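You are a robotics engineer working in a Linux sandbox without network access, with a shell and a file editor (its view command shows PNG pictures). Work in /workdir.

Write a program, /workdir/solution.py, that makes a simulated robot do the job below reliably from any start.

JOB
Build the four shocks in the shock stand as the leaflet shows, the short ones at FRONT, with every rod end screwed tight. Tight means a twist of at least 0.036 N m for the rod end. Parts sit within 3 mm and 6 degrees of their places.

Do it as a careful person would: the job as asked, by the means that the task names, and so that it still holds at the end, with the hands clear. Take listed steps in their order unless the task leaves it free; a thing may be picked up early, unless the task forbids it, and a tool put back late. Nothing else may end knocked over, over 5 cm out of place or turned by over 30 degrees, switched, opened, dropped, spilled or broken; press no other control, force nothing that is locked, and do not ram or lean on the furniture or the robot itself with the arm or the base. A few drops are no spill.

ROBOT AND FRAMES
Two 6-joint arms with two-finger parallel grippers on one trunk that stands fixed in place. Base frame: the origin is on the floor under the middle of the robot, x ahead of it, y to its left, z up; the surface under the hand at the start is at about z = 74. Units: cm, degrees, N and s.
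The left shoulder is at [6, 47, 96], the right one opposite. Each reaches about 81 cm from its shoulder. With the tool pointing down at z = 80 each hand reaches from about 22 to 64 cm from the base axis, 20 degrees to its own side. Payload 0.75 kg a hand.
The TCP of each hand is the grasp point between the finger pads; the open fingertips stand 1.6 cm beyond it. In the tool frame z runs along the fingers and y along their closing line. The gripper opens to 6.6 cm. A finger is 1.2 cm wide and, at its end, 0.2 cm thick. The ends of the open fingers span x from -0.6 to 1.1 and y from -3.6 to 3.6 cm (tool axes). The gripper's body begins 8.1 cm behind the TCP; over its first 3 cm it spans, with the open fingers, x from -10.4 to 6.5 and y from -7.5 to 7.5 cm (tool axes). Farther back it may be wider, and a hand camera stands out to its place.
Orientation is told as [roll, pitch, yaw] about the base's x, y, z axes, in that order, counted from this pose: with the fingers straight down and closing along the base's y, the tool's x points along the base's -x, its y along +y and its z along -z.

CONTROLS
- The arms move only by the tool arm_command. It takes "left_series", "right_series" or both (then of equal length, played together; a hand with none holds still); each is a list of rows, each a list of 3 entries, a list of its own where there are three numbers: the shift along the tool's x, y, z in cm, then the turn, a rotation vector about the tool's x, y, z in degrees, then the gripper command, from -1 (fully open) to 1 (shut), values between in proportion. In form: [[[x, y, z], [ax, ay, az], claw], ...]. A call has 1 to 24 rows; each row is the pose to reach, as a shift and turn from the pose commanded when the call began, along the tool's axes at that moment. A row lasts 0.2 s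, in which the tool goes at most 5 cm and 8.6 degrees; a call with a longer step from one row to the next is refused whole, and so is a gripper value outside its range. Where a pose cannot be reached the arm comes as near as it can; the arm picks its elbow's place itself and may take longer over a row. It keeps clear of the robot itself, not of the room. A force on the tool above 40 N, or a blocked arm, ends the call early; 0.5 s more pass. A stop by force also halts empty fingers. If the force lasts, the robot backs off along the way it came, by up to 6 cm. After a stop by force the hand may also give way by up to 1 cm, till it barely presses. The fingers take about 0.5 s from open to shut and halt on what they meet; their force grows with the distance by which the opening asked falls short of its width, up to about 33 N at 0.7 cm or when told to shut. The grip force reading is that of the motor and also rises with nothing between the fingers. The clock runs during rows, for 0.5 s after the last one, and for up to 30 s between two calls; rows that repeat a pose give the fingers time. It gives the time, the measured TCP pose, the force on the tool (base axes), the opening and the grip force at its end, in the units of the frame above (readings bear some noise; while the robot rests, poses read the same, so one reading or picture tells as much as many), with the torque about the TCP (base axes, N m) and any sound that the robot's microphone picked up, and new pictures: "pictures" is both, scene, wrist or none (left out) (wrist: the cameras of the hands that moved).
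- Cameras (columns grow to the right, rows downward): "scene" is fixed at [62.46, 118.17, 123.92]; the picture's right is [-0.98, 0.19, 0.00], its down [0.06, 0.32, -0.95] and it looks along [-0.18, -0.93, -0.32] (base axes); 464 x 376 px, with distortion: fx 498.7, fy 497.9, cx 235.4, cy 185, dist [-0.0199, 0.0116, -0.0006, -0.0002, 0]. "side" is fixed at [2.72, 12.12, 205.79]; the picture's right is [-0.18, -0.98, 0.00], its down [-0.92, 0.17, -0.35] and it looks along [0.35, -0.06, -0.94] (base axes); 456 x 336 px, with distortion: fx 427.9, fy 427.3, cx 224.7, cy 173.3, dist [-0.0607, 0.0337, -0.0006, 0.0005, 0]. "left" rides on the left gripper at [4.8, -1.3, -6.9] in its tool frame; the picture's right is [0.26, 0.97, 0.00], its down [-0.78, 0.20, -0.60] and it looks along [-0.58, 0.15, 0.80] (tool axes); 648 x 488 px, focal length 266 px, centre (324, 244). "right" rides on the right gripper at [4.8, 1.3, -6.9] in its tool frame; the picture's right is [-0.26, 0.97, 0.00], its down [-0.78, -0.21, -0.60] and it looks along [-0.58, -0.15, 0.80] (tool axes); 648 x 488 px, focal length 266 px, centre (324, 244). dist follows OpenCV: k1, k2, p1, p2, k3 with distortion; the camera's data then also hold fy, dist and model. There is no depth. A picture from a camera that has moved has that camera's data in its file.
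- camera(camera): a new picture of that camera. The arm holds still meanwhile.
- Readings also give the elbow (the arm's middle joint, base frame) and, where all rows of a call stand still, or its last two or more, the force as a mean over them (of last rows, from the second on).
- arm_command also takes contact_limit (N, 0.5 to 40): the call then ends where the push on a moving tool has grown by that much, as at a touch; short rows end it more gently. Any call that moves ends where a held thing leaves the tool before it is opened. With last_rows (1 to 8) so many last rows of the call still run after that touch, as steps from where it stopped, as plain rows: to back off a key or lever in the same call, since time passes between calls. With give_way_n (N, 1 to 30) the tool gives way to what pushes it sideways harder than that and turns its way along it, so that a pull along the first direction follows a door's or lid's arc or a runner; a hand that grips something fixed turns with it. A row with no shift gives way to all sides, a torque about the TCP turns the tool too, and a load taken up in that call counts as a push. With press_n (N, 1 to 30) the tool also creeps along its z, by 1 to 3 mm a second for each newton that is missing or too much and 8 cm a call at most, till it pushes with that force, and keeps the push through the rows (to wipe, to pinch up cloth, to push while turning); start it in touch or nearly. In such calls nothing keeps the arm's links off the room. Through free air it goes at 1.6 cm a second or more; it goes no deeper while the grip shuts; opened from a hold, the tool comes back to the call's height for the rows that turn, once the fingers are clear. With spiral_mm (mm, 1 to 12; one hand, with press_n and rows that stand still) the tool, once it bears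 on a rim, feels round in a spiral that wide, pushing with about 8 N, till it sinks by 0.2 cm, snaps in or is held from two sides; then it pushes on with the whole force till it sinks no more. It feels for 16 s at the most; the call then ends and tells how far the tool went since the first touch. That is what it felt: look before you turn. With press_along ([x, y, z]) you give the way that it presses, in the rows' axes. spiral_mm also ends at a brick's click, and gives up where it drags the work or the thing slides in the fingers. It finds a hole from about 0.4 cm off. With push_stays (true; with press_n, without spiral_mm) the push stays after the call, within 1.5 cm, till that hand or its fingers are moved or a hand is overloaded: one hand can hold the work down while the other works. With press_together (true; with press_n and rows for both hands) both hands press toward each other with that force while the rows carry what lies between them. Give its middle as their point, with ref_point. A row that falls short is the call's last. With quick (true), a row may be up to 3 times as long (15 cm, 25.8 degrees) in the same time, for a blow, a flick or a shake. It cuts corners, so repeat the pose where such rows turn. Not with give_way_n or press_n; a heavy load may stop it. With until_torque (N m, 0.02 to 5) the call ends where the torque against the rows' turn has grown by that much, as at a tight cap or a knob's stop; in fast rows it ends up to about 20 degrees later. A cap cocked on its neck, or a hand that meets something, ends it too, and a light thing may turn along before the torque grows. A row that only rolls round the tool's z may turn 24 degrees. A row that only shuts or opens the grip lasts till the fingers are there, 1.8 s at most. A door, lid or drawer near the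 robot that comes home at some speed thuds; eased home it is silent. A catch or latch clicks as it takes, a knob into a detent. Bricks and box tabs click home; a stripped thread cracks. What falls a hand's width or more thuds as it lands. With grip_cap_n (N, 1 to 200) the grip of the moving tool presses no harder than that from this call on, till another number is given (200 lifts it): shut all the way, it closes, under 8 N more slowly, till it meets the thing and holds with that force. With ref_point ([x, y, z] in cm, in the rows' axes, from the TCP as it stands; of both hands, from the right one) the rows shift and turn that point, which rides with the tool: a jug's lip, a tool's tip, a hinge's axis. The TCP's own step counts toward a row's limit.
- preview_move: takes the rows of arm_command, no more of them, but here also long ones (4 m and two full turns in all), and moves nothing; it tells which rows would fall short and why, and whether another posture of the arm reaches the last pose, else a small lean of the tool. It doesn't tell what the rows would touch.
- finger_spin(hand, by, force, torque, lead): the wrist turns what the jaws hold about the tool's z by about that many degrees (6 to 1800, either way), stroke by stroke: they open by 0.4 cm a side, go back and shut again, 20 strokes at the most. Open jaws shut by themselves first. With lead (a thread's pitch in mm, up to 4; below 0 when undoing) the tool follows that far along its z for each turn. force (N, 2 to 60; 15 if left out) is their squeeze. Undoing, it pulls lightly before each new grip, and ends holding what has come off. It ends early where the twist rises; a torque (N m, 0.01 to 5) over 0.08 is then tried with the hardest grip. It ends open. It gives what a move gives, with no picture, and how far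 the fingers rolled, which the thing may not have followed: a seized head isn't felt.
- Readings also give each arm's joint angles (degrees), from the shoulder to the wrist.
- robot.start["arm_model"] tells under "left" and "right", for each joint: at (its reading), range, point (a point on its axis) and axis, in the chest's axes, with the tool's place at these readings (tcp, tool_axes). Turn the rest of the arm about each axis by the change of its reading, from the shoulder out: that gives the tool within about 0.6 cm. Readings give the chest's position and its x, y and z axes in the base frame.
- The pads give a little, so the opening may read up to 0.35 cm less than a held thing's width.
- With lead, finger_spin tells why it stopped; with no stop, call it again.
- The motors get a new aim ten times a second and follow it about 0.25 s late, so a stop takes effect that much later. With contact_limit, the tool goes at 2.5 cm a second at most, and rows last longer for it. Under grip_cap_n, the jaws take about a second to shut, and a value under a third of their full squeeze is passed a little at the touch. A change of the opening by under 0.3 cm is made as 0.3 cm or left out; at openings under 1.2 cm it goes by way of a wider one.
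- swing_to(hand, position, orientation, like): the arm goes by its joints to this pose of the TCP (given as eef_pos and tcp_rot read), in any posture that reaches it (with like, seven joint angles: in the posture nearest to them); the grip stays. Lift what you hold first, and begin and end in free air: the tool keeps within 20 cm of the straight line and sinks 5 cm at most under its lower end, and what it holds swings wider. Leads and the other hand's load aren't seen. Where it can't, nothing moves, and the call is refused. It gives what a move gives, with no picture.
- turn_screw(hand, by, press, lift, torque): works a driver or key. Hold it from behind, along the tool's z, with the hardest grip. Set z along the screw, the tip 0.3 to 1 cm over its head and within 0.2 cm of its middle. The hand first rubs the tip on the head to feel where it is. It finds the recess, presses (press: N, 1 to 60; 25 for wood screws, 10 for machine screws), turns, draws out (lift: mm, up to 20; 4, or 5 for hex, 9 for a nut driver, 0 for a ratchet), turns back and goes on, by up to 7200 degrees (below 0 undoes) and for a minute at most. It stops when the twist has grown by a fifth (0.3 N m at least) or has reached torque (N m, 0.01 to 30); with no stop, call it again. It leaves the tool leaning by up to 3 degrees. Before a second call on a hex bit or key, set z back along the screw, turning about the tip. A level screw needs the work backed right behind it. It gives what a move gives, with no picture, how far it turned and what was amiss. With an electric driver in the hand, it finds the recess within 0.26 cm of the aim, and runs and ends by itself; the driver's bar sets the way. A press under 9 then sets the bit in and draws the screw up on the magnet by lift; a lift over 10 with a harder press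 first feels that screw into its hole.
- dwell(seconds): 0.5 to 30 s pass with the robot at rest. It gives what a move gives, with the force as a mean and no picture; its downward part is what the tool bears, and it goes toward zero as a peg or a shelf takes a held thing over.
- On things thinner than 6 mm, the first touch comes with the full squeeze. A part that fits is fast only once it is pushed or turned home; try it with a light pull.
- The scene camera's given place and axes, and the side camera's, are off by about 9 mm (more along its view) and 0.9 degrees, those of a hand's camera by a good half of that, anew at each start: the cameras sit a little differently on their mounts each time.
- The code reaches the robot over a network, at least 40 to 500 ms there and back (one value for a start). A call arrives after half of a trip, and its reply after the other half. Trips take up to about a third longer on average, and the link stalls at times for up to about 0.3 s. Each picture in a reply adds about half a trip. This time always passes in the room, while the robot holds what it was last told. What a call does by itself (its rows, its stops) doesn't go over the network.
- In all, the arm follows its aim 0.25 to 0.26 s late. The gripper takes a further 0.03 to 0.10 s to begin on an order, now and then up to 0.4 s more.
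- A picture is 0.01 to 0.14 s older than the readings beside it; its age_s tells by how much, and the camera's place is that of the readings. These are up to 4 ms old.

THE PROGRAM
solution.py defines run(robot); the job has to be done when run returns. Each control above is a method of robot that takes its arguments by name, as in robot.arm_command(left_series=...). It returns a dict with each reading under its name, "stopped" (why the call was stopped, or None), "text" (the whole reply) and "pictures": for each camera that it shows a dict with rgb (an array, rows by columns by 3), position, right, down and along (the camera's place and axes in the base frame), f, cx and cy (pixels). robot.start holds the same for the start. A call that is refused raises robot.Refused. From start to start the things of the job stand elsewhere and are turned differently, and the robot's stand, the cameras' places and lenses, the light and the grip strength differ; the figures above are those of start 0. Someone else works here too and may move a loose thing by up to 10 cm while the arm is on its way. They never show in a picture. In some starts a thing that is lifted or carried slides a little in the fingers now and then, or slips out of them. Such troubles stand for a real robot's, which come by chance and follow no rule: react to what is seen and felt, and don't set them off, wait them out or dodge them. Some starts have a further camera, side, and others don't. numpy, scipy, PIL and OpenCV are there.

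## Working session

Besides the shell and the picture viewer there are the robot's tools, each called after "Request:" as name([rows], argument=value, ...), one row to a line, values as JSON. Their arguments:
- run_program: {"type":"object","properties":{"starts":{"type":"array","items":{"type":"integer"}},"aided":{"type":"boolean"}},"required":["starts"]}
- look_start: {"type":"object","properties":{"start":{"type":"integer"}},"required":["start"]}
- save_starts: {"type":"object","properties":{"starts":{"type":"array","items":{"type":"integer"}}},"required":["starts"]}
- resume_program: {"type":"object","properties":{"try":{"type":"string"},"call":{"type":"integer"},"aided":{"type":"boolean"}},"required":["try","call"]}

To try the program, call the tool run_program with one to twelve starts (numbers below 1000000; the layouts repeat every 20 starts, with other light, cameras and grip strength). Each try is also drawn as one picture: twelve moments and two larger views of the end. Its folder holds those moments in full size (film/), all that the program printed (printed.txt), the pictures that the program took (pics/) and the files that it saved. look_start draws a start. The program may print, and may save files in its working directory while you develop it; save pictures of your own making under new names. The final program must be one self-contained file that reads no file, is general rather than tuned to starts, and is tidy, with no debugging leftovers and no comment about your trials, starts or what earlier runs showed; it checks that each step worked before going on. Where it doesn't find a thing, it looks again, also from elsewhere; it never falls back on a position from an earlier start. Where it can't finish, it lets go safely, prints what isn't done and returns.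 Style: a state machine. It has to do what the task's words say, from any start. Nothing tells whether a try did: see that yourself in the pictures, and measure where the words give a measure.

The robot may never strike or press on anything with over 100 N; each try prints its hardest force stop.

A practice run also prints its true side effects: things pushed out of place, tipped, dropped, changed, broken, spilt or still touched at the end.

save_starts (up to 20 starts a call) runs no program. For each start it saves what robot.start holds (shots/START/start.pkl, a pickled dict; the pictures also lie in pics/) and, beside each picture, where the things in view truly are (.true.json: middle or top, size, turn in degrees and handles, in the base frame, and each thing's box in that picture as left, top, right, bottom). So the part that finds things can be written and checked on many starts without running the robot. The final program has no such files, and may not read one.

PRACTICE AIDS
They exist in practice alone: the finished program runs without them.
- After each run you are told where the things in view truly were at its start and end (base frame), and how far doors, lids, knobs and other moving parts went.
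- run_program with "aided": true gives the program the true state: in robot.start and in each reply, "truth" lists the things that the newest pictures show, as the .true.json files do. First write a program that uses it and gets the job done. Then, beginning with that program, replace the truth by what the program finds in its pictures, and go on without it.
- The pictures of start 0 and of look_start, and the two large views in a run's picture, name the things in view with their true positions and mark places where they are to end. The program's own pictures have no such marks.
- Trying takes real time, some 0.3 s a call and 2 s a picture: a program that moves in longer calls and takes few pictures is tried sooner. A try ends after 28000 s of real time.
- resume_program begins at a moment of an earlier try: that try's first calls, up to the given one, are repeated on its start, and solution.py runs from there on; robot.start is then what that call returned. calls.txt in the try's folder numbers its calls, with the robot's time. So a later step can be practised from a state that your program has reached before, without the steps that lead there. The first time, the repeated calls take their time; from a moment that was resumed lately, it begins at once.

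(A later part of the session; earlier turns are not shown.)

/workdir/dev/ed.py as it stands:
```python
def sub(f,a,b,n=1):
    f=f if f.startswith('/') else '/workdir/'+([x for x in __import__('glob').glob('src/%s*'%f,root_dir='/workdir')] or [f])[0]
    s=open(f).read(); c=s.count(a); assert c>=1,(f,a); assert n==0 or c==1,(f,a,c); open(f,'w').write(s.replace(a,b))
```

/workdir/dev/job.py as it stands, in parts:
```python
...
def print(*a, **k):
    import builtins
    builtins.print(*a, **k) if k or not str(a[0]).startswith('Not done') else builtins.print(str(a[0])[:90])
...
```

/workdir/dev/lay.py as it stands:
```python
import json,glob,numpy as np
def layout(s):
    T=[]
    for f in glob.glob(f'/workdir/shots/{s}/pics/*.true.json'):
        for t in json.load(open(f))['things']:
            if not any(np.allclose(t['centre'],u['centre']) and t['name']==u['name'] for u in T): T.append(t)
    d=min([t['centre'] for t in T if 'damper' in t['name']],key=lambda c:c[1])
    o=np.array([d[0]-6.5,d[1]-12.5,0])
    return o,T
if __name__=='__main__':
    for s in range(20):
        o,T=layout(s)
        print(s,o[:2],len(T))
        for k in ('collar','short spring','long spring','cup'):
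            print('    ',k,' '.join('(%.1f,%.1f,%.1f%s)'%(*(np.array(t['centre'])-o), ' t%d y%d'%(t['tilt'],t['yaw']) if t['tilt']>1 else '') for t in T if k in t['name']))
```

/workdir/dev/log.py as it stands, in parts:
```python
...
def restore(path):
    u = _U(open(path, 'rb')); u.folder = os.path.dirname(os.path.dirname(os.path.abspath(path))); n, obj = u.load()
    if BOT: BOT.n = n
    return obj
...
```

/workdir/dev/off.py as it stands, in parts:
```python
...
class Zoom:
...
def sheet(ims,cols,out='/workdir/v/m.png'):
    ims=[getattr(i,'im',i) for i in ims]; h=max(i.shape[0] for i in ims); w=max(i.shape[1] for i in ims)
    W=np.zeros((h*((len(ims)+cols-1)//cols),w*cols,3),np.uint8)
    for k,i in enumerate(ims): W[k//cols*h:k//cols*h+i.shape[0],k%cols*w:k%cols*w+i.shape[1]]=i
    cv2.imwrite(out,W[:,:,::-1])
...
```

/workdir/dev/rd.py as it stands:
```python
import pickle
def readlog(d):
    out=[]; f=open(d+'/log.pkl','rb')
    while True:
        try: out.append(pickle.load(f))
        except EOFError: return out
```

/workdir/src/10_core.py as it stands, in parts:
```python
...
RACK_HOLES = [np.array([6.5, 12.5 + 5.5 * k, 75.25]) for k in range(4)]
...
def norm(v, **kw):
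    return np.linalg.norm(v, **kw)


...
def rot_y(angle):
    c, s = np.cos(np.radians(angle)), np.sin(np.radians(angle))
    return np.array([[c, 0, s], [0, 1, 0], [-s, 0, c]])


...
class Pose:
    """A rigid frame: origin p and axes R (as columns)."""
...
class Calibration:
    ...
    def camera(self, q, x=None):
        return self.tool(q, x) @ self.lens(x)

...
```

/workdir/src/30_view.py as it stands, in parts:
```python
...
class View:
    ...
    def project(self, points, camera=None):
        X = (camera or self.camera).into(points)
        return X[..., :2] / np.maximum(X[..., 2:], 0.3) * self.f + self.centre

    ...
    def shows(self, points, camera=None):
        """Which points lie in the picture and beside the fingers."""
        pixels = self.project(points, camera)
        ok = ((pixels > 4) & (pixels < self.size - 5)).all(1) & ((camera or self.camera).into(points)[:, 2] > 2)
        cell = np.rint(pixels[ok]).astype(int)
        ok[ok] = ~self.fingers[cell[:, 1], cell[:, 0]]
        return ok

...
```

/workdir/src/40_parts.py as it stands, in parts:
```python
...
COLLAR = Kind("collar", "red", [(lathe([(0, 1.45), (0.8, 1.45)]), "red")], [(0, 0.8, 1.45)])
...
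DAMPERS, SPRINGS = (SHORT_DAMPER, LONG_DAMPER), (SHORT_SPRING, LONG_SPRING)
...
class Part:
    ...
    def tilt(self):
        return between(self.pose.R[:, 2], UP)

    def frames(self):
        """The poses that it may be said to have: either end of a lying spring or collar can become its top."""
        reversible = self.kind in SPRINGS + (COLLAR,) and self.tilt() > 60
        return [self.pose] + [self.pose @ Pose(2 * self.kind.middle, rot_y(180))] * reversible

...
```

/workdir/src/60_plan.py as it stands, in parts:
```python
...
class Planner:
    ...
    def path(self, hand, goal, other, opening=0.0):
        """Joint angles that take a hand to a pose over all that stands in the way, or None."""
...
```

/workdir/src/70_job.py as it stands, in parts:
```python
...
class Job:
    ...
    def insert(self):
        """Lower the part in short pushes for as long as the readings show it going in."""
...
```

```bash
cd /workdir && cat dev/ed.py dev/t_plan.py dev/job.py dev/off.py
```

```text
def sub(f,a,b,n=1):
    f=f if f.startswith('/') else '/workdir/'+([x for x in __import__('glob').glob('src/%s*'%f,root_dir='/workdir')] or [f])[0]
    s=open(f).read(); c=s.count(a); assert c>=1,(f,a); assert n==0 or c==1,(f,a,c); open(f,'w').write(s.replace(a,b))
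exec(open('/workdir/dev/off.py').read())
def truth_world(s):
    o,T=layout(s); W=World()
    for t in T:
        if 'damper' in t['name']: continue
        kind=[k for k in KINDS if k.name in t['name']][0]
        R=rot_z(t['yaw']+(90 if t['tilt']>80 else 0))@rot_y(t['tilt']) if t['tilt']>1 else np.eye(3)
        c=np.array(t['centre'])-o
        if t['tilt']<1: c[2]=(74.9 if c[2]-kind.height/2>74.5 else 74)+kind.height/2
        if t['tilt']>80: c[2]=75.28
        if 1<t['tilt']<80:
            R=min((rot_z(a)@rot_y(t['tilt']) for a in range(0,360,90)),key=lambda R:-FLOOR.gap((kind.points-kind.middle)@R.T+c)-(abs(c[0]+16)<1)*-R[0,2]-(c[1]>32)*R[1,2])
        W.loose.append(Part(kind,Pose(c-R@kind.middle,R)))
    for k in range(4):
        W.loose.append(Part(DAMPERS[1-k%2],Pose(RACK_HOLES[k],rot_z(90))))
        c=np.array([-11.5,-14-4.5*k,74.9])
        while W.cover().gap(c[None]+UP*.5)<1.5: c[0]+=.5
        W.loose.append(Part(ROD_END,Pose(c,rot_z(90))))
    for p in W.loose: p.support=3
    W.leaflet=tent(Pose([17.2,0,74],np.eye(3)),-22,22)
    rb=start_of(s); H=[Hand(rb,'left'),Hand(rb,'right')]
    for h in H: h.calibration.guess_bench(o[:2],0); h.q=PARKED.copy()
    return W,H
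def lean(p): return np.degrees(np.arctan2(-p.R[2,0],-p.R[2,2]))
if __name__=='__main__':
  for s in map(int,sys.argv[1:]):
    W,H=truth_world(s); print('layout',s,layout(s)[0]); 
    for seats in leaflet_steps():
        while seats:
            t0=time.time(); P=Planner(W,H); r=P.next_route(seats)
            if not r: print('   NO ROUTE',[x.name for x in seats],[p.middle() for p in W.loose if p.kind in [x.kind for x in seats]]); break
            h=r.hand; o=H[1-H.index(h)]; held=r.grip.tool.inverse(); c,yaw,level=P.place(h,r.part,held,r.grip.width,r.seat)
            t1=time.time(); low=r.seat.at(level,yaw)@r.grip.tool; h.q=h.joints(backed_off(r.pose)); h.load,h.held,h.opening=r.part,held,r.grip.width; h.want_opening(0)
            hov=r.seat.at(r.seat.clear,yaw)@r.grip.tool; path=P.path(h,hov,Solids()); h.q=h.joints(hov)
            w=P.watch(o,h,low)
            if w: o.q=w[-1]
            ws='none' if w is None else 'same' if not w else '%.0f' %norm(o.calibration.camera(o.q).p-(hov@held).p)
            msg='   %-5s %-12s %s -> %5.1f%s cost %.1f phi %3.0f pick(lean %3.0f hd %4.0f op %.1f) place(hd %4.0f fall %.1f) rows %s watch %s  %.1f+%.1fs'%(h.side,r.part.kind.name,r.part.middle()[:2].round(0),r.seat.xy[1],'' if r.seat.name else ' RELAY',r.cost,lean(r.grip.tool),lean(r.pose),wrap(heading_of(r.pose)-h.azimuth(r.pose.p)),r.opening,wrap(heading_of(low)-h.azimuth(low.p)),level-r.seat.seated,path and len(path),ws,t1-t0,time.time()-t1)
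            h.load=None; h.opening=6.6; r.part.pose=r.seat.at(r.seat.seated,yaw)
            if r.seat.name: W.loose.remove(r.part); W.mounted.append(r.part); seats.remove(r.seat)
            if r.part.kind is ROD_END and r.seat.name:
                t0=time.time(); st=Planner(W,H).strokes(r.part,r.seat); msg+='  SCREW '+('NONE' if not st else '%s lean %.0f stroke %.0f %.1fs'%(st.hand.side,lean(st.grip.tool),st.first-st.last,time.time()-t0))
            print(msg)
# ---- dev wrappers for the job ----
STOP_AFTER = globals().get('STOP_AFTER', 99); RESUME = globals().get('RESUME')
MOST_SETBACKS = globals().get('SETBACKS', 6)
def print(*a, **k):
    import builtins
    builtins.print(*a, **k) if k or not str(a[0]).startswith('Not done') else builtins.print(str(a[0])[:90])
def _wrap(cls, name, after):
    f = getattr(cls, name)
    def g(self, *a, **k):
        r = f(self, *a, **k); after(self, r, *a, **k); return r
    g.__name__ = name; setattr(cls, name, g)
def _fj(h, r, path, **k):
    t = h.calibration.tool(path[-1]); rp = h.reply
    say('   move', h.side[0], len(path), 'to', t.p, 'miss', h.pose().minus(t)[:3], 'dq', h.q - path[-1], 'F', rp[h.side + '_contact_force'], 'T', rp[h.side + '_torque'], 'op', h.opening, rp[h.side + '_finger_force'], rp.get('sound') or '')
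    pickle.dump((BOT.n, h.side, path, h.q), open('moves.pkl', 'ab'))
_wrap(Hand, 'follow_joints', _fj)
_wrap(Hand, 'set_opening', lambda h, r, o: say('   opening', h.side[0], o, '->', h.opening, h.reply[h.side + '_finger_force'], h.reply.get('sound') or ''))
_wrap(Hand, 'settle', lambda h, r, goal, point, **k: say('   settled', h.side[0], h.pose().out_of(point) - goal.out_of(point), h.pose().minus(goal)[3:]))
def _truth(job, near, r=3.5):
    T = BOT.truth or []; o = ORIGIN
    if o is None: return ''
    return ['%s %s y%s t%s' % (t['name'], np.array(t['centre']) - o, t.get('yaw'), t.get('tilt')) for t in T if norm((np.array(t['centre']) - o - near)[:2]) < r]
ORIGIN = None
VIEWS = []
def _look(job, v, hand):
    VIEWS.append(v); say('   look', hand.side[0], v.located, v.quality[0], '%.2f' % v.quality[1], v.camera.minus(hand.calibration.camera(v.q)))
_wrap(Job, 'look', _look)
def _ml(job, r, hand, views):
    p = Part(hand.load.kind, hand.pose() @ hand.held); nominal = job.route.grip.tool.inverse(); c = job.world.cover()
    say('   load', r, 'mid', p.middle(), 'yaw %.0f tilt %.1f' % (bearing(p.pose.R[:, 0]), p.tilt()), 'slid', hand.held.p - nominal.p, 'agree', np.array([p.agreement(v, c) for v in views]).ravel(), _truth(job, p.middle(), 1.5))
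    checkpoint((p, views, c), 'load')
_wrap(Job, '_measure_load', _ml)
def _ex(w, r, part, view):
    say('   examine', r, part.kind.name, part.middle(), 'yaw %.0f tilt %.1f' % (bearing(part.pose.R[:, 0]), part.tilt()), np.array(part.agreement(view, w.cover(part))), _truth(None, part.middle(), 1.5))
    checkpoint((part, [view], w.cover(part)), 'examine')
_wrap(World, 'examine', _ex)
_wrap(Job, '_has_caught', lambda j, r, hand, seat: say('   CAUGHT', r, _truth(j, np.r_[seat.xy, 0], 1.5)))
_wrap(World, 'rise_on', lambda w, r, *a: say('   rise', r))
_wrap(World, 'seen_on', lambda w, r, *a: globals().__setitem__('SEEN', r))
_wrap(Job, 'setback', lambda j, r, reason: say('SETBACK', reason))
def _state(name):
    f = getattr(Job, name)
    def g(job):
        global ORIGIN
        say('==', name); t0 = time.process_time(); r0 = time.time()
        if name in ('choose', 'run_down', 'tighten', 'insert', 'carry', 'pick', 'recover'): checkpoint((job, ORIGIN), name + '_')
        if name == 'choose' and (len(job.filled) >= STOP_AFTER) and not job.slack_rod_ends(): return job.finish
        r = f(job)
        if name == 'survey':
            for p in job.world.loose: say('   ', p.kind.name, p.middle(), 'tilt %.0f sup %.1f' % (p.tilt(), p.support))
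            say('   leaflet', job.world.leaflet.corners[0][:2, :2].ravel())
        if name == 'choose' and r == job.approach:
            x = job.route; say('ROUTE', x.hand.side, x.part.kind.name, x.part.middle(), '->', x.seat.xy, x.seat.name, 'cost %.1f lean %.0f' % (x.cost, np.degrees(np.arctan2(-x.grip.tool.R[2, 0], -x.grip.tool.R[2, 2]))), 'cpu %.1f' % (time.process_time() - t0))
        if name == 'check':
            b = SEEN; say('CHECK', b.kind.name, b.pose.p - job.route.seat.at(job.route.seat.seated).p, 'tilt %.1f sup %.2f' % (b.tilt(), b.support), 'tries', job.tries, _truth(job, b.middle(), 1.5))
            checkpoint((b, VIEWS[-2:], job.world.cover(job.route.part)), 'check')
        if name == 'run_down': x = job.strokes; say('STROKES', x.hand.side, 'span %.0f step %.0f' % (x.first - x.last, x.step), 'real %.0f' % (time.time() - r0))
        if name == 'tighten': 
            say('TIGHT', len(job.tight), SEEN.pose.p - job.strokes.seat.at(job.strokes.seat.seated).p, 'sup %.2f' % SEEN.support)
            if BOT.truth:
                BOT.camera(camera='scene'); say('   TRUE', ['%s y%s t%s' % (np.array(t['centre']) - ORIGIN, t['yaw'], t['tilt']) for t in BOT.truth if 'damper' in t['name']])
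        return r
    g.__name__ = name; setattr(Job, name, g)
for _n in 'find_stand survey choose search approach pick carry insert release check put_aside lose run_down tighten recover finish'.split(): _state(_n)
def experiment(robot):
    global ORIGIN
    if RESUME:
        job, ORIGIN = restore(RESUME)
        for h in job.hands: h.__dict__.setdefault('mishaps', [])
        job.__dict__.setdefault('turns', dict.fromkeys(job.steps[-1], 0.0)); job.__dict__.setdefault('tighten_tries', dict.fromkeys(job.steps[-1], 0))
        job.setbacks = 0; new = leaflet_steps()
        for a, b in zip(sum(job.steps, []), sum(new, [])): a.__dict__.update(b.__dict__)
        exec(globals().get('PATCH', ''))
        job.run(getattr(job, os.path.basename(RESUME)[5:-5]))
        return
    d = [t['centre'] for t in BOT.truth or [] if 'damper' in t['name']]
    if len(d) == 4: d = min(d, key=lambda c: c[1]); ORIGIN = np.array([d[0] - 6.5, d[1] - 12.5, 0])
    job = Job(robot); job.run(job.find_stand)
import sys,glob,pickle,time,os; sys.path.insert(0,'/workdir/dev')
from rd import readlog
exec(''.join(open(f).read() for f in sorted(glob.glob('/workdir/src/[0-9]*.py'))))
np.set_printoptions(precision=2,suppress=True,linewidth=200)
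class Rb: pass
def start_of(s):
    rb=Rb(); rb.start=pickle.load(open(f'/workdir/shots/{s%20}/start.pkl','rb')); return rb
def loadviews(d):
    out=[]; f=open(d+'/views.pkl','rb')
    while True:
        try: out.append(pickle.load(f))
        except EOFError: return out
def img(d,n,side): return cv2.imread('%s/p/%04d_%s.png'%(d,n,side))[:,:,::-1].copy()
def proj(cam,P):
    X=cam.into(P); return X[...,:2]/np.maximum(X[...,2:],.3)*265.9+[323.5,243.5]
class Zoom:
    def __init__(s,im,box,k,gamma=.6):
        s.b,s.k=np.array(box),k
        z=cv2.resize(im[box[1]:box[3],box[0]:box[2]].astype(np.uint8),None,fx=k,fy=k,interpolation=cv2.INTER_CUBIC); s.im=np.ascontiguousarray((255*(z/255.)**gamma).astype(np.uint8))
    def xy(s,uv): return np.rint(np.clip(((np.asarray(uv)+.5-s.b[:2])*s.k-.5)*8,-1e6,1e6)).astype(np.int32)
    def dots(s,uv,c=(0,255,0),r=1):
        for p in s.xy(uv).reshape(-1,2): cv2.circle(s.im,tuple(map(int,p)),int(r*8),c,-1,cv2.LINE_AA,3)
    def hull(s,uv,c=(0,255,0)): cv2.polylines(s.im,[cv2.convexHull(s.xy(uv))],True,c,1,cv2.LINE_AA,3)
    def line(s,uv,c=(0,255,0),closed=False): cv2.polylines(s.im,[s.xy(uv)],closed,c,1,cv2.LINE_AA,3)
    def text(s,t): cv2.putText(s.im,t,(3,12),0,.42,(255,255,0),1,cv2.LINE_AA)
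def sheet(ims,cols,out='/workdir/v/m.png'):
    ims=[getattr(i,'im',i) for i in ims]; h=max(i.shape[0] for i in ims); w=max(i.shape[1] for i in ims)
    W=np.zeros((h*((len(ims)+cols-1)//cols),w*cols,3),np.uint8)
    for k,i in enumerate(ims): W[k//cols*h:k//cols*h+i.shape[0],k%cols*w:k%cols*w+i.shape[1]]=i
    cv2.imwrite(out,W[:,:,::-1])
exec(open('/workdir/dev/log.py').read())
from lay import layout
def ck(d,name=''):
    return restore(sorted(glob.glob(f'/workdir/runs/{d}/ck/*{name}*'))[-1])
def draw(view,part,cover,half=45,k=3,reach=2):
    c=view.project(part.middle()); c=np.clip(np.rint(c).astype(int),half,view.size-half)
    z=Zoom(np.clip(view.rgb*view.gain,0,255),(c[0]-half,c[1]-half,c[0]+half,c[1]+half),k,.8)
    local,n,pc=part.outline(view); z.dots(view.project(part.pose.out_of(local)),(255,0,255),.7)
    local,uv,n,sought,seen=part._match(view,cover,reach)
    if len(uv): z.dots(uv,(0,255,0),.9)
    z.text('%.2f %.2f'%part.agreement(view,cover)); return z
def truth_part(s,name,i):
    o,T=layout(s%20); t=[t for t in T if name in t['name']][i]; kind=[k for k in KINDS if k.name in t['name']][0]
    R=rot_z(t['yaw']+(90 if t['tilt']>80 else 0))@rot_y(t['tilt']); return Part(kind,Pose(np.array(t['centre'])-o-R@kind.middle,R))
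```

```bash
cd /workdir && python3 - <<'E'
exec(open('dev/ed.py').read())
sub('40','''        reversible = self.kind in SPRINGS + (COLLAR,) and self.tilt() > 60
        return [self.pose] + [self.pose @ Pose(2 * self.kind.middle, rot_y(180))] * reversible''','''        if self.kind in SPRINGS + (COLLAR,) and self.tilt() > 60:
            return [self.pose, self.pose @ Pose(2 * self.kind.middle, rot_y(180))]
        return [self.pose]''')
E
(python3 dev/t_plan.py 3 4 15 > /tmp/a.txt 2>&1 & python3 dev/t_plan.py 19 6 > /tmp/b.txt 2>&1; wait); cat /tmp/a.txt /tmp/b.txt | grep -E "layout|NO ROUTE|spring|Error" | cut -c1-190
```

```text
layout 3 [ 45.  -16.8   0. ]
   right short spring [ -2. -16.] ->   7.2 cost 0.5 phi  10 pick(lean  10 hd   -5 op 4.2) place(hd    0 fall 1.4) rows 18 watch 26  4.5+0.7s
   right long spring  [  4. -37.] ->  -7.2 cost 3.7 phi  50 pick(lean -40 hd  101 op 4.2) place(hd   30 fall 0.8) rows 33 watch 19  3.5+0.3s
   right long spring  [ 15. -35.] ->  -2.4 cost 6.4 phi  50 pick(lean -40 hd  161 op 4.2) place(hd  -45 fall 0.8) rows 48 watch 31  2.4+1.2s
   NO ROUTE ['the short spring of shock 2'] [array([13.9 , -4.5 , 75.28])]
layout 4 [45.  -6.8  0. ]
   right long spring  [  7. -32.] ->  -7.2 cost 0.3 phi  10 pick(lean  10 hd    5 op 4.2) place(hd   -0 fall 0.8) rows 20 watch 26  2.9+0.1s
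   right long spring  [ -5. -37.] ->  -2.4 cost 0.5 phi  10 pick(lean  10 hd   -5 op 4.2) place(hd   15 fall 0.3) rows 23 watch 22  2.9+0.1s
   right short spring [-16. -15.] ->   2.4 cost 1.2 phi  10 pick(lean  10 hd   -2 op 4.2) place(hd   15 fall 1.4) rows 24 watch 26  2.7+0.1s
   right short spring [13. -6.] ->   7.2 cost 7.5 phi  60 pick(lean -30 hd -169 op 4.2) place(hd  -60 fall 0.3) rows 34 watch 26  1.5+0.3s
layout 15 [50.  -1.8  0. ]
   right long spring  [ -4. -39.] ->  -7.2 cost 0.5 phi  15 pick(lean  15 hd    6 op 4.2) place(hd    0 fall 0.8) rows 22 watch 22  2.6+0.4s
   right long spring  [-13. -31.] ->  -2.4 cost 1.8 phi  25 pick(lean  25 hd   36 op 4.2) place(hd    0 fall 2.0) rows 26 watch 22  2.6+0.1s
   right short spring [ -2. -23.] ->   2.4 cost 3.4 phi  30 pick(lean  30 hd  -28 op 4.2) place(hd   15 fall 2.5) rows 25 watch 22  2.5+0.1s
   right short spring [ 13. -10.] ->   7.2 cost 10.3 phi  65 pick(lean -25 hd  154 op 4.2) place(hd  -45 fall 1.9) rows 47 watch 22  1.2+0.3s
layout 19 [ 50.  -11.8   0. ]
   right long spring  [-12. -37.] ->  -7.2 cost 0.3 phi  10 pick(lean  10 hd    3 op 4.2) place(hd    0 fall 0.8) rows 22 watch 26  3.6+0.1s
   right short spring [ -6. -14.] ->   2.4 cost 1.1 phi  15 pick(lean  15 hd    0 op 4.2) place(hd   15 fall 1.4) rows 19 watch 26  2.7+0.1s
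   right short spring [10.  6.] ->   7.2 cost 4.2 phi  30 pick(lean  30 hd   22 op 4.2) place(hd    0 fall 1.9) rows 15 watch 22  2.2+0.1s
   right long spring  [ 14. -28.] ->  -2.4 cost 6.9 phi  65 pick(lean -25 hd  170 op 4.2) place(hd  -45 fall 0.8) rows 55 watch 26  1.1+0.3s
layout 6 [ 50.  -16.8   0. ]
   right short spring [ -7. -15.] ->   2.4 cost 0.8 phi  10 pick(lean  10 hd   -7 op 4.2) place(hd   15 fall 1.4) rows 19 watch 26  2.0+0.1s
   right short spring [14. -2.] ->   7.2 cost 1.5 phi  25 pick(lean  25 hd    4 op 4.2) place(hd    0 fall 2.5) rows 14 watch 22  1.7+0.1s
   right long spring  [ 12. -36.] ->  -7.2 cost 3.8 phi  50 pick(lean -40 hd  108 op 4.2) place(hd   30 fall 0.8) rows 30 watch 22  1.3+0.1s
   right long spring  [  4. -38.] ->  -2.4 cost 4.2 phi  55 pick(lean -35 hd  101 op 4.2) place(hd  -30 fall 1.4) rows 39 watch 26  1.1+0.4s
```

```bash
cd /workdir && cat src/30_view.py dev/log.py build.py
```

```text
# ---------------------------------------------------------------------------------------------------------------------
# Pictures, and the camera's pose from the edges of the board and the stand
# ---------------------------------------------------------------------------------------------------------------------

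WOOD = np.array([170.0, 144.0, 106.0], np.float32)
# Colour weights whose sum drops from the inside to the outside of an edge: board, plate, block, socket ring.
EDGE_COLOURS = np.array([[1, 0, -1], [-1, 0, 1], [-1, 1, 0], [0, 0.7, 0.5]], np.float32)
EDGE_SCATTER = np.array([0.8, 0.8, 0.7, 1.0])
# Each body of the stand hides the edges of a lower kind than its rank.
STAND_RANK = np.array([1, 2, 4, 3, 3, 3, 3])


def bench_edges(eye, cover):
    """Points on the bench's outlines that are seen from the eye, with tangent, outward direction and kind."""
    found = []
    for kind, (ends, step) in enumerate(((BOARD, 1.0), (PLATE, 0.4), (BLOCK, 0.4))):
        for a in range(3):
            b, c = (a + 1) % 3, (a + 2) % 3
            for i, j in ((0, 0), (0, 1), (1, 0), (1, 1)):
                on_outline = ((eye[b] > ends[i, b]) == bool(i)) != ((eye[c] > ends[j, c]) == bool(j))
                striped = ends is PLATE and (a, i, j) == (1, 0, 0)
                if on_outline and not striped:
                    n = max(1, int((ends[1, a] - ends[0, a]) / step))
                    e = np.zeros((n, 10))
                    e[:, a] = ends[0, a] + (np.arange(n) + 0.5) / n * (ends[1, a] - ends[0, a])
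                    e[:, [b, c, 3 + a, 6 + b, 6 + c, 9]] = ends[i, b], ends[j, c], 1, 2 * i - 1, 2 * j - 1, kind
                    found.append(e)
    out = lathe([(0.0, 1.0)])
    for y in SOCKET_Y:
        for radius, way in ((RING_IN, -1), (RING_OUT, 1)):
            found.append(np.c_[out * radius + [0, y, RING_Z], np.cross(UP, out), out * way, np.full(len(out), 3)])
    e = np.vstack(found)
    P, kind = e[:, :3], e[:, 9].astype(int)
    seen = ~((STAND.hide(P, eye, 0.12) & (kind < STAND_RANK[:, None])).any(0) | cover.hide(P, eye, 0.2).any(0))
    return P[seen], e[seen, 3:6], e[seen, 6:9], kind[seen]


class View:
    """One picture of a hand's camera, with the camera's pose in the bench frame."""

    def __init__(self, hand, picture, other=Solids()):
        calibration = hand.calibration
        self.hand = hand
        self.rgb, self.gain = picture["rgb"], hand.gain
        self.size = np.array(self.rgb.shape[1::-1])
        self.f, self.centre = picture["f"], np.array([picture["cx"], picture["cy"]]) - 0.5
        read = given_camera(picture) @ calibration.mount.inverse()
        self.q = hand.linkage.refined(hand.q, read, np.array([50.0] * 3 + [100.0] * 3))
        self.camera = calibration.camera(self.q)
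        grow = 0.1 + min(0.3, 2 * np.sqrt(calibration.cov[:3, :3].trace() / 3))
        self.fingers = self.mask_of(hand.gripper.fingers(hand.opening), grow, calibration.lens())
        self.fingers |= self.mask_of(other, 0.15)
        self.located = False

    def project(self, points, camera=None):
        X = (camera or self.camera).into(points)
        return X[..., :2] / np.maximum(X[..., 2:], 0.3) * self.f + self.centre

    def depth(self, points):
        return self.camera.into(points)[..., 2]

    def at_height(self, pixels, z):
        d = (np.asarray(pixels, float) - self.centre) / self.f
        d = np.concatenate([d, np.ones(d.shape[:-1] + (1,))], -1) @ self.camera.R.T
        return self.camera.p + d * ((z - self.camera.p[2]) / np.minimum(d[..., 2:], -1e-3))

    def shows(self, points, camera=None):
        """Which points lie in the picture and beside the fingers."""
        pixels = self.project(points, camera)
        ok = ((pixels > 4) & (pixels < self.size - 5)).all(1) & ((camera or self.camera).into(points)[:, 2] > 2)
        cell = np.rint(pixels[ok]).astype(int)
        ok[ok] = ~self.fingers[cell[:, 1], cell[:, 0]]
        return ok

    def mask_of(self, solids, grow, camera=None):
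        mask, margin = np.zeros(self.rgb.shape[:2], np.uint8), np.vstack([np.eye(3), -np.eye(3)]) * grow
        for corners in solids.corners:
            if ((camera or self.camera).into(corners)[:, 2] > 1).any():
                pixels = self.project((corners[:, None] + margin).reshape(-1, 3), camera)
                cv2.fillConvexPoly(mask, cv2.convexHull(np.clip(pixels * 8, -1e5, 1e5).astype(np.int32)), 1, shift=3)
        return mask > 0

    def sample(self, pixels):
        grid = np.asarray(pixels, np.float32)
        return self.gain * cv2.remap(self.rgb, grid[..., 0], grid[..., 1], cv2.INTER_LINEAR,
                                     borderMode=cv2.BORDER_REPLICATE)

    def profiles(self, pixels, normals, reach, aside):
        """Colours in half-pixel steps along each normal, on parallel lines that lie aside by the given pixels."""
        line = pixels[:, None] + np.arange(-reach - 3, reach + 3.01, 0.5)[:, None] * normals[:, None]
        return np.array([self.sample(line + d * normals[:, None, ::-1] * [-1, 1]) for d in aside])

    def pull(self, points, normals, camera):
        """How far each point's image moves along its normal for a shift of the point in the bench frame."""
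        X = camera.into(points)
        return np.c_[normals, -(normals * X[:, :2]).sum(1) / X[:, 2]] * self.f / X[:, 2:] @ camera.R.T

    def _match_bench(self, camera, edges, reach):
        P, along, out, kind = edges
        uv = self.project(P, camera)
        normal = (self.project(P + 0.01 * along, camera) - uv)[:, ::-1] * [-1, 1]
        length = norm(normal, axis=1)
        normal *= (np.sign((normal * (self.project(P + 0.01 * out, camera) - uv)).sum(1)) / (length + 1e-12))[:, None]
        ok = (length > 0.015) & self.shows(P, camera) & ((kind < 3) | (reach <= 4))
        P, uv, normal, kind = P[ok], uv[ok], normal[ok], kind[ok]
        if len(P) < 12:
            return None
        profile = self.profiles(uv, normal, reach, (-1, 0, 1)).mean(0)
        level = (profile * EDGE_COLOURS[kind][:, None]).sum(2)
        offset, ok = strongest_edges(profile, (level[:, :-4] - level[:, 4:]) / 7.0, reach)
        return (P[ok], (uv + offset[:, None] * normal)[ok], normal[ok], kind[ok], len(P)) if ok.sum() >= 12 else None

    def _track(self, camera, edges, reaches, expected, stiffness):
        for reach in reaches:
            match = self._match_bench(camera, edges, reach)
            if match is None:
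                return None
            P, uv, normal, kind, sought = match
            for width in reach / np.array([2.0, 3.0, 4.0, 4.0]):
                r = ((self.project(P, camera) - uv) * normal).sum(1)
                pull = self.pull(P, normal, camera)
                J = np.c_[-pull, np.radians(np.cross(pull, P - camera.p))]
                w = 1 / (1 + (r / width) ** 2) ** 2 / np.maximum(EDGE_SCATTER[kind], width) ** 2
                H, g = (J.T * w) @ J, (J.T * w) @ r
                step = -np.linalg.solve(H + stiffness, g + stiffness @ camera.minus(expected))
                camera, g = camera.nudged(step), g + H @ step
        good = int((np.abs(r) < 0.7).sum())
        return good, good / sought, camera, H, g

    def locate(self, cover):
        """Fix the camera's pose on the bench and teach the calibration. Returns whether the bench was made out."""
        calibration, expected = self.hand.calibration, self.camera
        doubt = calibration.camera_doubt(self.q)
        blur = self.f * (np.sqrt(doubt[:3, :3].trace()) / 25 + np.radians(np.sqrt(doubt[3:, 3:].trace())))
        reaches = [r for r in (20, 12, 6) if r < 4 * blur] + [3, 2]
        starts, scale = [expected], np.array([0.04] * 3 + [0.017] * 3)
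        if blur > 4:
            size, way = np.linalg.eigh(doubt * np.outer(scale, scale))
            starts += [expected.nudged(s * way[:, k] * np.sqrt(size[k]) / scale) for k in (3, 4, 5) for s in (-1.2, 1.2)]
        edges = bench_edges(expected.p, cover)
        tracks = [self._track(start, edges, reaches, expected, np.linalg.inv(doubt)) for start in starts]
        good, share, camera, H, g = max((t for t in tracks if t), key=lambda t: t[0], default=[0] * 5)
        self.quality = good, share
        if good >= (100 if blur > 4 else 25) and share >= (0.5 if blur > 4 else 0.35):
            self.camera, self.located = camera, True
            calibration.learn(self.q, camera.nudged(-np.linalg.solve(H + np.diag([4.0] * 3 + [1.0] * 3), g)), H)
            self._balance(cover)
        return self.located

    def _balance(self, cover):
        """Scale the colours so that the board has its usual ones."""
        P = np.array([[x, y, BOARD[1, 2]] for x in np.arange(-15, 9.5) for y in np.arange(-31, 31.5)])
        P = P[self.shows(P) & ~(STAND + cover).hide(P, self.camera.p, 0.6).any(0)]
        if len(P) > 60:
            colours = self.sample(self.project(P)[None])[0] / self.gain
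            level = colours.sum(1, keepdims=True) + 1
            gain = WOOD / np.median(colours / level, 0) / np.percentile(level, 60)
            self.gain = self.hand.gain = gain.astype(np.float32)

    def rough_stand(self):
        """Middle and yaw of the teal block in this view's present frame, or None unless all of it shows."""
        r, g, b = np.moveaxis(cv2.GaussianBlur(self.rgb.astype(np.float32), (0, 0), 1.0), 2, 0)
        wood = (r > 1.2 * b) & (r > 1.05 * g) & (r < 1.5 * g) & (r > 60)
        teal = cv2.morphologyEx(((g > 1.45 * r + 4) & (b > 1.3 * r)).astype(np.uint8), cv2.MORPH_CLOSE, np.ones((3, 3)))
        count, labels, stats, _ = cv2.connectedComponentsWithStats(teal)
        for k in 1 + np.argsort(-stats[1:count, cv2.CC_STAT_AREA])[:6]:
            blob = (labels == k).astype(np.uint8)
            around = cv2.dilate(blob, np.ones((41, 41))) > blob
            pixels = np.argwhere(blob)[:, ::-1]
            if len(pixels) < 300 or wood[around].mean() < 0.25:
                continue
            middle, sides, angle = cv2.minAreaRect(self.at_height(pixels, BLOCK[1, 2])[:, :2].astype(np.float32))
            if 16.5 < max(sides) < 24 and 3 < min(sides) < 7.5:
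                return np.array(middle), wrap(angle + (90 if sides[0] > sides[1] else 0), 180)
        return None


def strongest_edges(profile, strength, reach):
    """In each colour profile, the offset of the strongest edge near its middle, and whether there is one.

    The strength is that of the change over two pixels; 1 is the least that counts."""
    s, n = np.arange(-reach - 2, reach + 2.01, 0.5), np.arange(len(profile))
    best = np.where(np.abs(s) <= reach, strength * (1 - 0.5 * (s / (reach + 1)) ** 2), -1e9).argmax(1)
    near = profile[n[:, None], best[:, None] + np.arange(-2, 7)]
    jump = near[:, :1] - near[:, -1:]
    share = ((near - near[:, -1:]) * jump).sum(2) / ((jump ** 2).sum(2) + 1e-6)
    offset = s[best] - 1.75 + 0.5 * share[:, 1:-1].sum(1)
    return offset, (strength[n, best] > 1) & (np.abs(s[best]) < reach) & (np.abs(offset - s[best]) < 1)
# ---- development harness ----
import pickle, traceback, time, sys, os, io
np.set_printoptions(precision=2, suppress=True, linewidth=220)
FILES = {}
class Proxy:
    def __init__(s, robot):
        s._r = robot; s.start = robot.start; s.Refused = robot.Refused; s.n = 0; s.truth = robot.start.get('truth'); s.keep = []
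        s.f = open('log.pkl', 'wb'); s.txt = open('log.txt', 'w'); s.t = robot.start.get('t', 0); s._put('start', {}, robot.start)
    def _put(s, name, kw, rep):
        if isinstance(rep, dict):
            s.t = rep.get('t', s.t); s.truth = rep.get('truth') or s.truth
            for c, p in (rep.get('pictures') or {}).items():
                if c in ('left', 'right'):
                    os.makedirs('p', exist_ok=True); f = 'p/%04d_%s.png' % (s.n, c); cv2.imwrite(f, p['rgb'][:, :, ::-1], [cv2.IMWRITE_PNG_COMPRESSION, 1])
                    FILES[id(p['rgb'])] = f; s.keep.append(p['rgb'])
            rep = dict(rep); rep['pictures'] = {c: {k: v for k, v in p.items() if k != 'rgb'} for c, p in (rep.get('pictures') or {}).items()}
        pickle.dump((s.n, name, kw, rep), s.f); s.f.flush()
    def __getattr__(s, name):
        f = getattr(s._r, name)
        def call(**kw):
            s.n += 1
            try: rep = f(**kw)
            except s.Refused as e:
                s._put(name, kw, str(e)); say('REFUSED', name, e); raise
            s._put(name, kw, rep)
            if rep.get('stopped'): say('stopped:', rep['stopped'])
            return rep
        return call
BOT = None
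def say(*a):
    if BOT: print('[%d %.0f]' % (BOT.n, BOT.t), *a, file=BOT.txt, flush=True)
    else: print(*a)
class _P(pickle.Pickler):
    def persistent_id(s, o):
        if o is BOT: return 'robot'
        if isinstance(o, np.ndarray):
            if id(o) in FILES: return 'file:' + FILES[id(o)]
            if o.dtype == bool and o.shape == (488, 648): return ('mask', cv2.imencode('.png', o.astype(np.uint8))[1].tobytes())
        if type(o).__name__ == 'Kind': return 'kind:' + o.name
    def reducer_override(s, o):
        if isinstance(o, type) and globals().get(o.__name__) is o and o.__module__ == Proxy.__module__: return (eval, ('CLASS:' + o.__name__,))
        return NotImplemented
class _U(pickle.Unpickler):
    def persistent_load(s, i):
        if i == 'robot': return BOT
        if i[0] == 'mask': return cv2.imdecode(np.frombuffer(i[1], np.uint8), 0) > 0
        if i.startswith('kind:'): return [k for k in KINDS if k.name == i[5:]][0]
        f = os.path.join(s.folder, i[5:]); im = cv2.imread(f)[:, :, ::-1].copy(); FILES[id(im)] = f; KEEP.append(im); return im
    def find_class(s, m, n):
        if n == 'eval': return lambda t: globals()[t[6:]]
        return super().find_class(m, n)
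KEEP = []
def checkpoint(obj, name):
    os.makedirs('ck', exist_ok=True)
    with open('ck/%04d_%s.pkl' % (BOT.n, name), 'wb') as f: _P(f).dump((BOT.n, obj))
def restore(path):
    u = _U(open(path, 'rb')); u.folder = os.path.dirname(os.path.dirname(os.path.abspath(path))); n, obj = u.load()
    if BOT: BOT.n = n
    return obj
def run(robot):
    global BOT
    BOT = Proxy(robot); t0 = time.time()
    try: experiment(BOT)
    except Exception:
        say(traceback.format_exc()); print(traceback.format_exc()[-600:])
    say('end; real %.0f s, cpu %.0f s' % (time.time() - t0, time.process_time()))
#!/usr/bin/env python3
"""build.py            -> final solution.py (src only)
   build.py dev/x.py.. -> src + dev/log.py + the given files"""
import sys, glob
files = sorted(glob.glob('/workdir/src/[0-9]*.py'))
extra = [a for a in sys.argv[1:] if a.endswith('.py')]
sets = [a for a in sys.argv[1:] if '=' in a]
text = ''.join(open(f).read() for f in files)
if len(sys.argv) > 1:
    text += '\n\n' + open('/workdir/dev/log.py').read() + '\n' + '\n'.join(sets) + '\n' + ''.join('\n' + open(f).read() for f in extra)
compile(text, 'solution.py', 'exec')
open('/workdir/solution.py', 'w').write(text)
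print(len(text.splitlines()), 'lines')
```

```bash
cd /workdir && cat dev/lay.py; python3 - <<'E'
import sys; sys.path.insert(0,'dev')
from lay import layout
import numpy as np
np.set_printoptions(precision=1,suppress=True)
for s in range(20):
    o,T=layout(s)
    print(s,o[:2],'; '.join('%s %s y%.0f t%.0f'%(t['name'][:12],(np.array(t['centre'])-o),t['yaw'],t['tilt']) for t in T if 'damper' not in t['name'] and t['tilt']>1))
E
ls shots/3 shots/3/pics; ls runs
```

```text
import json,glob,numpy as np
def layout(s):
    T=[]
    for f in glob.glob(f'/workdir/shots/{s}/pics/*.true.json'):
        for t in json.load(open(f))['things']:
            if not any(np.allclose(t['centre'],u['centre']) and t['name']==u['name'] for u in T): T.append(t)
    d=min([t['centre'] for t in T if 'damper' in t['name']],key=lambda c:c[1])
    o=np.array([d[0]-6.5,d[1]-12.5,0])
    return o,T
if __name__=='__main__':
    for s in range(20):
        o,T=layout(s)
        print(s,o[:2],len(T))
        for k in ('collar','short spring','long spring','cup'):
            print('    ',k,' '.join('(%.1f,%.1f,%.1f%s)'%(*(np.array(t['centre'])-o), ' t%d y%d'%(t['tilt'],t['yaw']) if t['tilt']>1 else '') for t in T if k in t['name']))
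0 [45.  -1.8] 
1 [45.  -1.8] spring colla [-15.1  33.   74.9] y176 t23
2 [ 50.  -21.8] spring cup [-16.7  -1.5  74.9] y78 t40; spring colla [-16.3  21.6  75.2] y180 t35
3 [ 45.  -16.8] short spring [13.9 -4.5 75.2] y-93 t90; long spring [ 15.1 -34.7  75.2] y67 t90; long spring [  4.2 -37.2  75.3] y6 t90
4 [45.  -6.8] short spring [13.  -5.8 75.3] y-46 t90
5 [45.  -6.8] 
6 [ 50.  -16.8] spring colla [-16.3  24.4  75.2] y-6 t38; long spring [ 11.6 -36.5  75.2] y14 t90; long spring [  4.3 -38.   75.3] y5 t90
7 [45.  -6.8] 
8 [ 50.  -21.8] 
9 [45.  -6.8] spring colla [-15.6  33.   74.9] y-1 t22
10 [50.  -1.8] long spring [ -1.1 -35.9  75.2] y4 t90
11 [45.  -6.8] 
12 [ 50.  -11.8] 
13 [45.  -6.8] 
14 [45.  -6.8] long spring [ -7.4 -37.3  75.2] y1 t90
15 [50.  -1.8] short spring [13.2 -9.7 75.3] y97 t90
16 [45.  -6.8] 
17 [45.  -6.8] spring cup [-16.4  -2.6  75.1] y-5 t56
18 [45.  -6.8] 
19 [ 50.  -11.8] long spring [ 14.2 -27.9  75.2] y88 t90
shots/3:
pics
start.pkl

shots/3/pics:
000_left.json
000_left.png
000_left.true.json
000_right.json
000_right.png
000_right.true.json
000_scene.json
000_scene.png
000_scene.true.json
000_side.json
000_side.png
000_side.true.json
002_start0
003_start0
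003_start4
004_start0
004_start10
004_start12
004_start5
005_start0
005_start10
005_start3
006_start3
007_start3
008_start3
009_start3
010_start21
010_start22
010_start23
010_start24
010_start26
010_start29
010_start30
010_start34
010_start35
010_start37
010_start38
010_start39
011_start0
011_start2
012_start0
012_start10
012_start2
012_start5
013_start0
013_start10
013_start2
013_start5
014_start0
015_start0
016_start0
```

```bash
cd /workdir && python3 - <<'E'
import cv2,numpy as np
ims=[cv2.resize(cv2.imread(f'shots/{s}/pics/000_right.png'),None,fx=1,fy=1) for s in (3,4,15,19)]
cv2.imwrite('v/m.png',np.vstack([np.hstack(ims[:2]),np.hstack(ims[2:])]))
E
```

```text
(no output)
```

View /workdir/v/m.png

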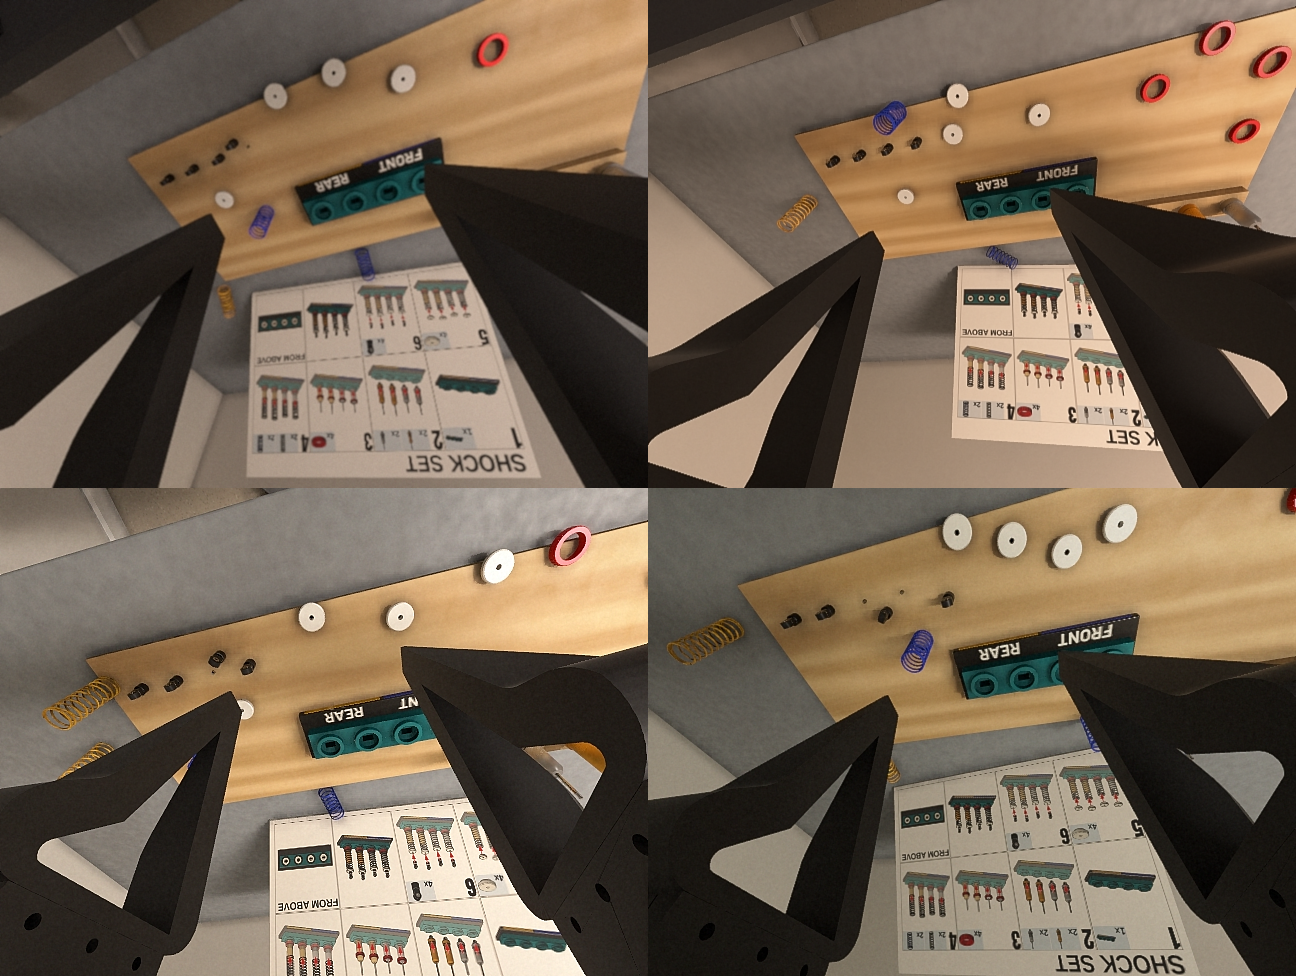

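```bash
cd /workdir && cat > /tmp/x.py <<'E'
exec(open('/workdir/dev/off.py').read())
job,o=restore('/workdir/runs/013_start0/ck/0424_choose_.pkl')
out=[]
P=np.array(RACK_HOLES)+[0,0,1.3]
vs=sorted([v for v in job.world.views[20:] if v.shows(P).sum()>=2],key=lambda v:norm(v.camera.p-P.mean(0)))
print(len(vs),[v.camera.p for v in vs[:4]])
for f in sorted(glob.glob('/workdir/runs/013_start0/ck/*examine*'))[4:9]:
    part,views,c=restore(f); v=views[0]; print(f,v.shows(P),v.camera.p)
    if v.shows(P).sum()>=1: vs.append(v)
for v in vs[:6]:
    c=np.clip(v.project(P[v.shows(P)].mean(0)).astype(int),80,v.size-80)
    out.append(Zoom(v.rgb,(c[0]-80,c[1]-80,c[0]+80,c[1]+80),2.5,.6))
sheet(out,3)
E
python3 /tmp/x.py; grep -h "load True" runs/013_start*/log.txt | head -16 | cut -c1-200; python3 - <<'E'
import sys; sys.path.insert(0,'/workdir/dev')
from lay import layout
for s in range(20):
    o,T=layout(s); print(s,[(t['yaw'],t['tilt']) for t in T if 'damper' in t['name']],end=' | ')
E
```

```text
5 [array([ 0.54, 31.3 , 95.76]), array([ 0.84, 33.44, 96.9 ]), array([-16.67,  25.86,  89.66]), array([-18.28,   7.93,  87.29])]
/workdir/runs/013_start0/ck/0170_examine.pkl [ True  True False False] [-16.67  25.86  89.66]
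/workdir/runs/013_start0/ck/0189_examine.pkl [ True False False  True] [-18.28   7.93  87.29]
/workdir/runs/013_start0/ck/0210_examine.pkl [False  True  True  True] [-7.02 47.12 87.36]
/workdir/runs/013_start0/ck/0238_examine.pkl [False False False False] [-18.    34.18  86.16]
/workdir/runs/013_start0/ck/0259_examine.pkl [False False False False] [-13.07 -27.88  95.76]
[58 131]    load True mid [-0.31  7.04 84.68] yaw 85 tilt 0.9 slid [-0.23  0.06 -0.03] agree [0.5  0.64 0.78 0.86] ['short damper [-0.3  7.  84.6] y-92.0 t1']
[82 182]    load True mid [-0.19  2.24 84.29] yaw 106 tilt 0.7 slid [-0.07 -0.01  0.09] agree [0.69 0.94 0.79 0.6 ] ['short damper [-0.2  2.3 84.2] y-70.0 t0']
[88 198]    load True mid [-0.13  2.48 84.55] yaw 96 tilt 0.7 slid [-0.15 -0.04  0.06] agree [0.67 0.73 0.78 0.79] ['short damper [-0.1  2.5 84.5] y-86.0 t0']
[111 245]    load True mid [-0.04 -2.64 85.3 ] yaw 55 tilt 0.6 slid [-0.   -0.04 -0.03] agree [0.65 0.85 0.8  0.73] ['long damper [ 0.  -2.6 85.2] y-123.0 t0']
[115 251]    load True mid [-0.09 -2.36 85.22] yaw 90 tilt 0.4 slid [-0.01 -0.05 -0.  ] agree [0.65 0.94 0.81 0.84] ['long damper [-0.1 -2.4 85.1] y-89.0 t0']
[127 268]    load True mid [-0.12 -2.16 85.14] yaw 90 tilt 1.1 slid [ 0.16 -0.05 -0.1 ] agree [0.63 0.98 0.81 0.84] ['long damper [-0.1 -2.2 85. ] y-90.0 t1']
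[153 324]    load True mid [ 0.02 -7.53 85.27] yaw 115 tilt 0.3 slid [-0.34 -0.02 -0.1 ] agree [0.49 0.99 0.78 0.72] ['long damper [ 0.  -7.5 85.2] y-61.0 t0']
[156 327]    load True mid [-0.02 -7.17 85.12] yaw 90 tilt 0.7 slid [-0.2  -0.04 -0.13] agree [0.49 0.95 0.79 0.68] ['long damper [ 0.  -7.1 85. ] y-86.0 t0']
[178 372]    load True mid [ 0.01  7.4  88.18] yaw -6 tilt 4.0 slid [ 0.12 -0.05 -0.11] agree [0.59 0.96 0.41 0.91] ['short damper [ 0.   7.1 81.2] y-88.0 t0', 'spring collar [ 0.1  7.3 88.1] y-92.0 t
[199 419]    load True mid [ 0.06 -7.17 89.68] yaw 16 tilt 0.9 slid [-0.   -0.07 -0.23] agree [0.6  0.98 0.54 0.84] ['spring collar [ 0.1 -7.2 89.6] y-76.0 t1', 'long damper [ 0.  -7.2 82. ] y-86.0 t0
[223 473]    load True mid [-0.17  2.26 88.17] yaw -7 tilt 1.9 slid [-0.04  0.04 -0.07] agree [0.67 0.68 0.59 0.98] ['short damper [ 0.   2.4 81.2] y-90.0 t0', 'spring collar [-0.1  2.3 88.1] y-147.0 
[248 528]    load True mid [-0.26 -2.38 89.13] yaw -97 tilt 1.5 slid [ 0.03 -0.03 -0.1 ] agree [0.69 0.95 0.6  0.82] ['spring collar [-0.3 -2.4 89.1] y168.0 t0', 'long damper [ 0.  -2.4 82. ] y-90.0 t
[269 576]    load True mid [-0.04 -7.16 92.94] yaw 22 tilt 1.2 slid [-0.13 -0.1  -0.13] agree [0.51 0.74 0.69 0.93] ['spring collar [ 0.  -7.2 78.7] y-76.0 t0', 'long spring [ 0.  -7.1 92.8] y87.0 t0'
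[288 619]    load True mid [-0.1  -2.31 93.19] yaw -16 tilt 0.9 slid [-0.08 -0.07 -0.12] agree [0.59 0.67 0.63 0.84] ['spring collar [ 0.  -2.4 78.7] y170.0 t0', 'long damper [ 0.  -2.5 82. ] y-90.0 t
[309 665]    load True mid [ 0.05  7.17 90.51] yaw -24 tilt 0.4 slid [-0.15 -0.13 -0.15] agree [0.57 0.87 0.56 0.93] ['short damper [ 0.   7.2 81.2] y-91.0 t0', 'short spring [ 0.1  7.1 90.4] y69.0 t0
[327 699]    load True mid [-0.01  2.39 90.6 ] yaw 93 tilt 0.7 slid [-0.18 -0.09 -0.21] agree [0.56 0.78 0.53 0.98] ['short damper [-0.1  2.4 81.2] y-89.0 t0', 'short spring [ 0.   2.4 90.4] y96.0 t0'
0 [(-90.0, 0), (-65.0, 0), (-110.0, 0), (-80.0, 0)] | 1 [(-90.0, 0), (-65.0, 0), (-110.0, 0), (-80.0, 0)] | 2 [(-90.0, 0), (-65.0, 0), (-110.0, 0), (-80.0, 0)] | 3 [(-90.0, 0), (-65.0, 0), (-110.0, 0), (-80.0, 0)] | 4 [(-90.0, 0), (-65.0, 0), (-110.0, 0), (-80.0, 0)] | 5 [(-90.0, 0), (-65.0, 0), (-110.0, 0), (-80.0, 0)] | 6 [(-90.0, 0), (-65.0, 0), (-110.0, 0), (-80.0, 0)] | 7 [(-90.0, 0), (-65.0, 0), (-110.0, 0), (-80.0, 0)] | 8 [(-90.0, 0), (-65.0, 0), (-110.0, 0), (-80.0, 0)] | 9 [(-90.0, 0), (-65.0, 0), (-110.0, 0), (-80.0, 0)] | 10 [(-90.0, 0), (-65.0, 0), (-110.0, 0), (-80.0, 0)] | 11 [(-90.0, 0), (-65.0, 0), (-110.0, 0), (-80.0, 0)] | 12 [(-90.0, 0), (-65.0, 0), (-110.0, 0), (-80.0, 0)] | 13 [(-90.0, 0), (-65.0, 0), (-110.0, 0), (-80.0, 0)] | 14 [(-90.0, 0), (-65.0, 0), (-110.0, 0), (-80.0, 0)] | 15 [(-90.0, 0), (-65.0, 0), (-110.0, 0), (-80.0, 0)] | 16 [(-90.0, 0), (-65.0, 0), (-110.0, 0), (-80.0, 0)] | 17 [(-90.0, 0), (-65.0, 0), (-110.0, 0), (-80.0, 0)] | 18 [(-90.0, 0), (-65.0, 0), (-110.0, 0), (-80.0, 0)] | 19 [(-90.0, 0), (-65.0, 0), (-110.0, 0), (-80.0, 0)] | 
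```

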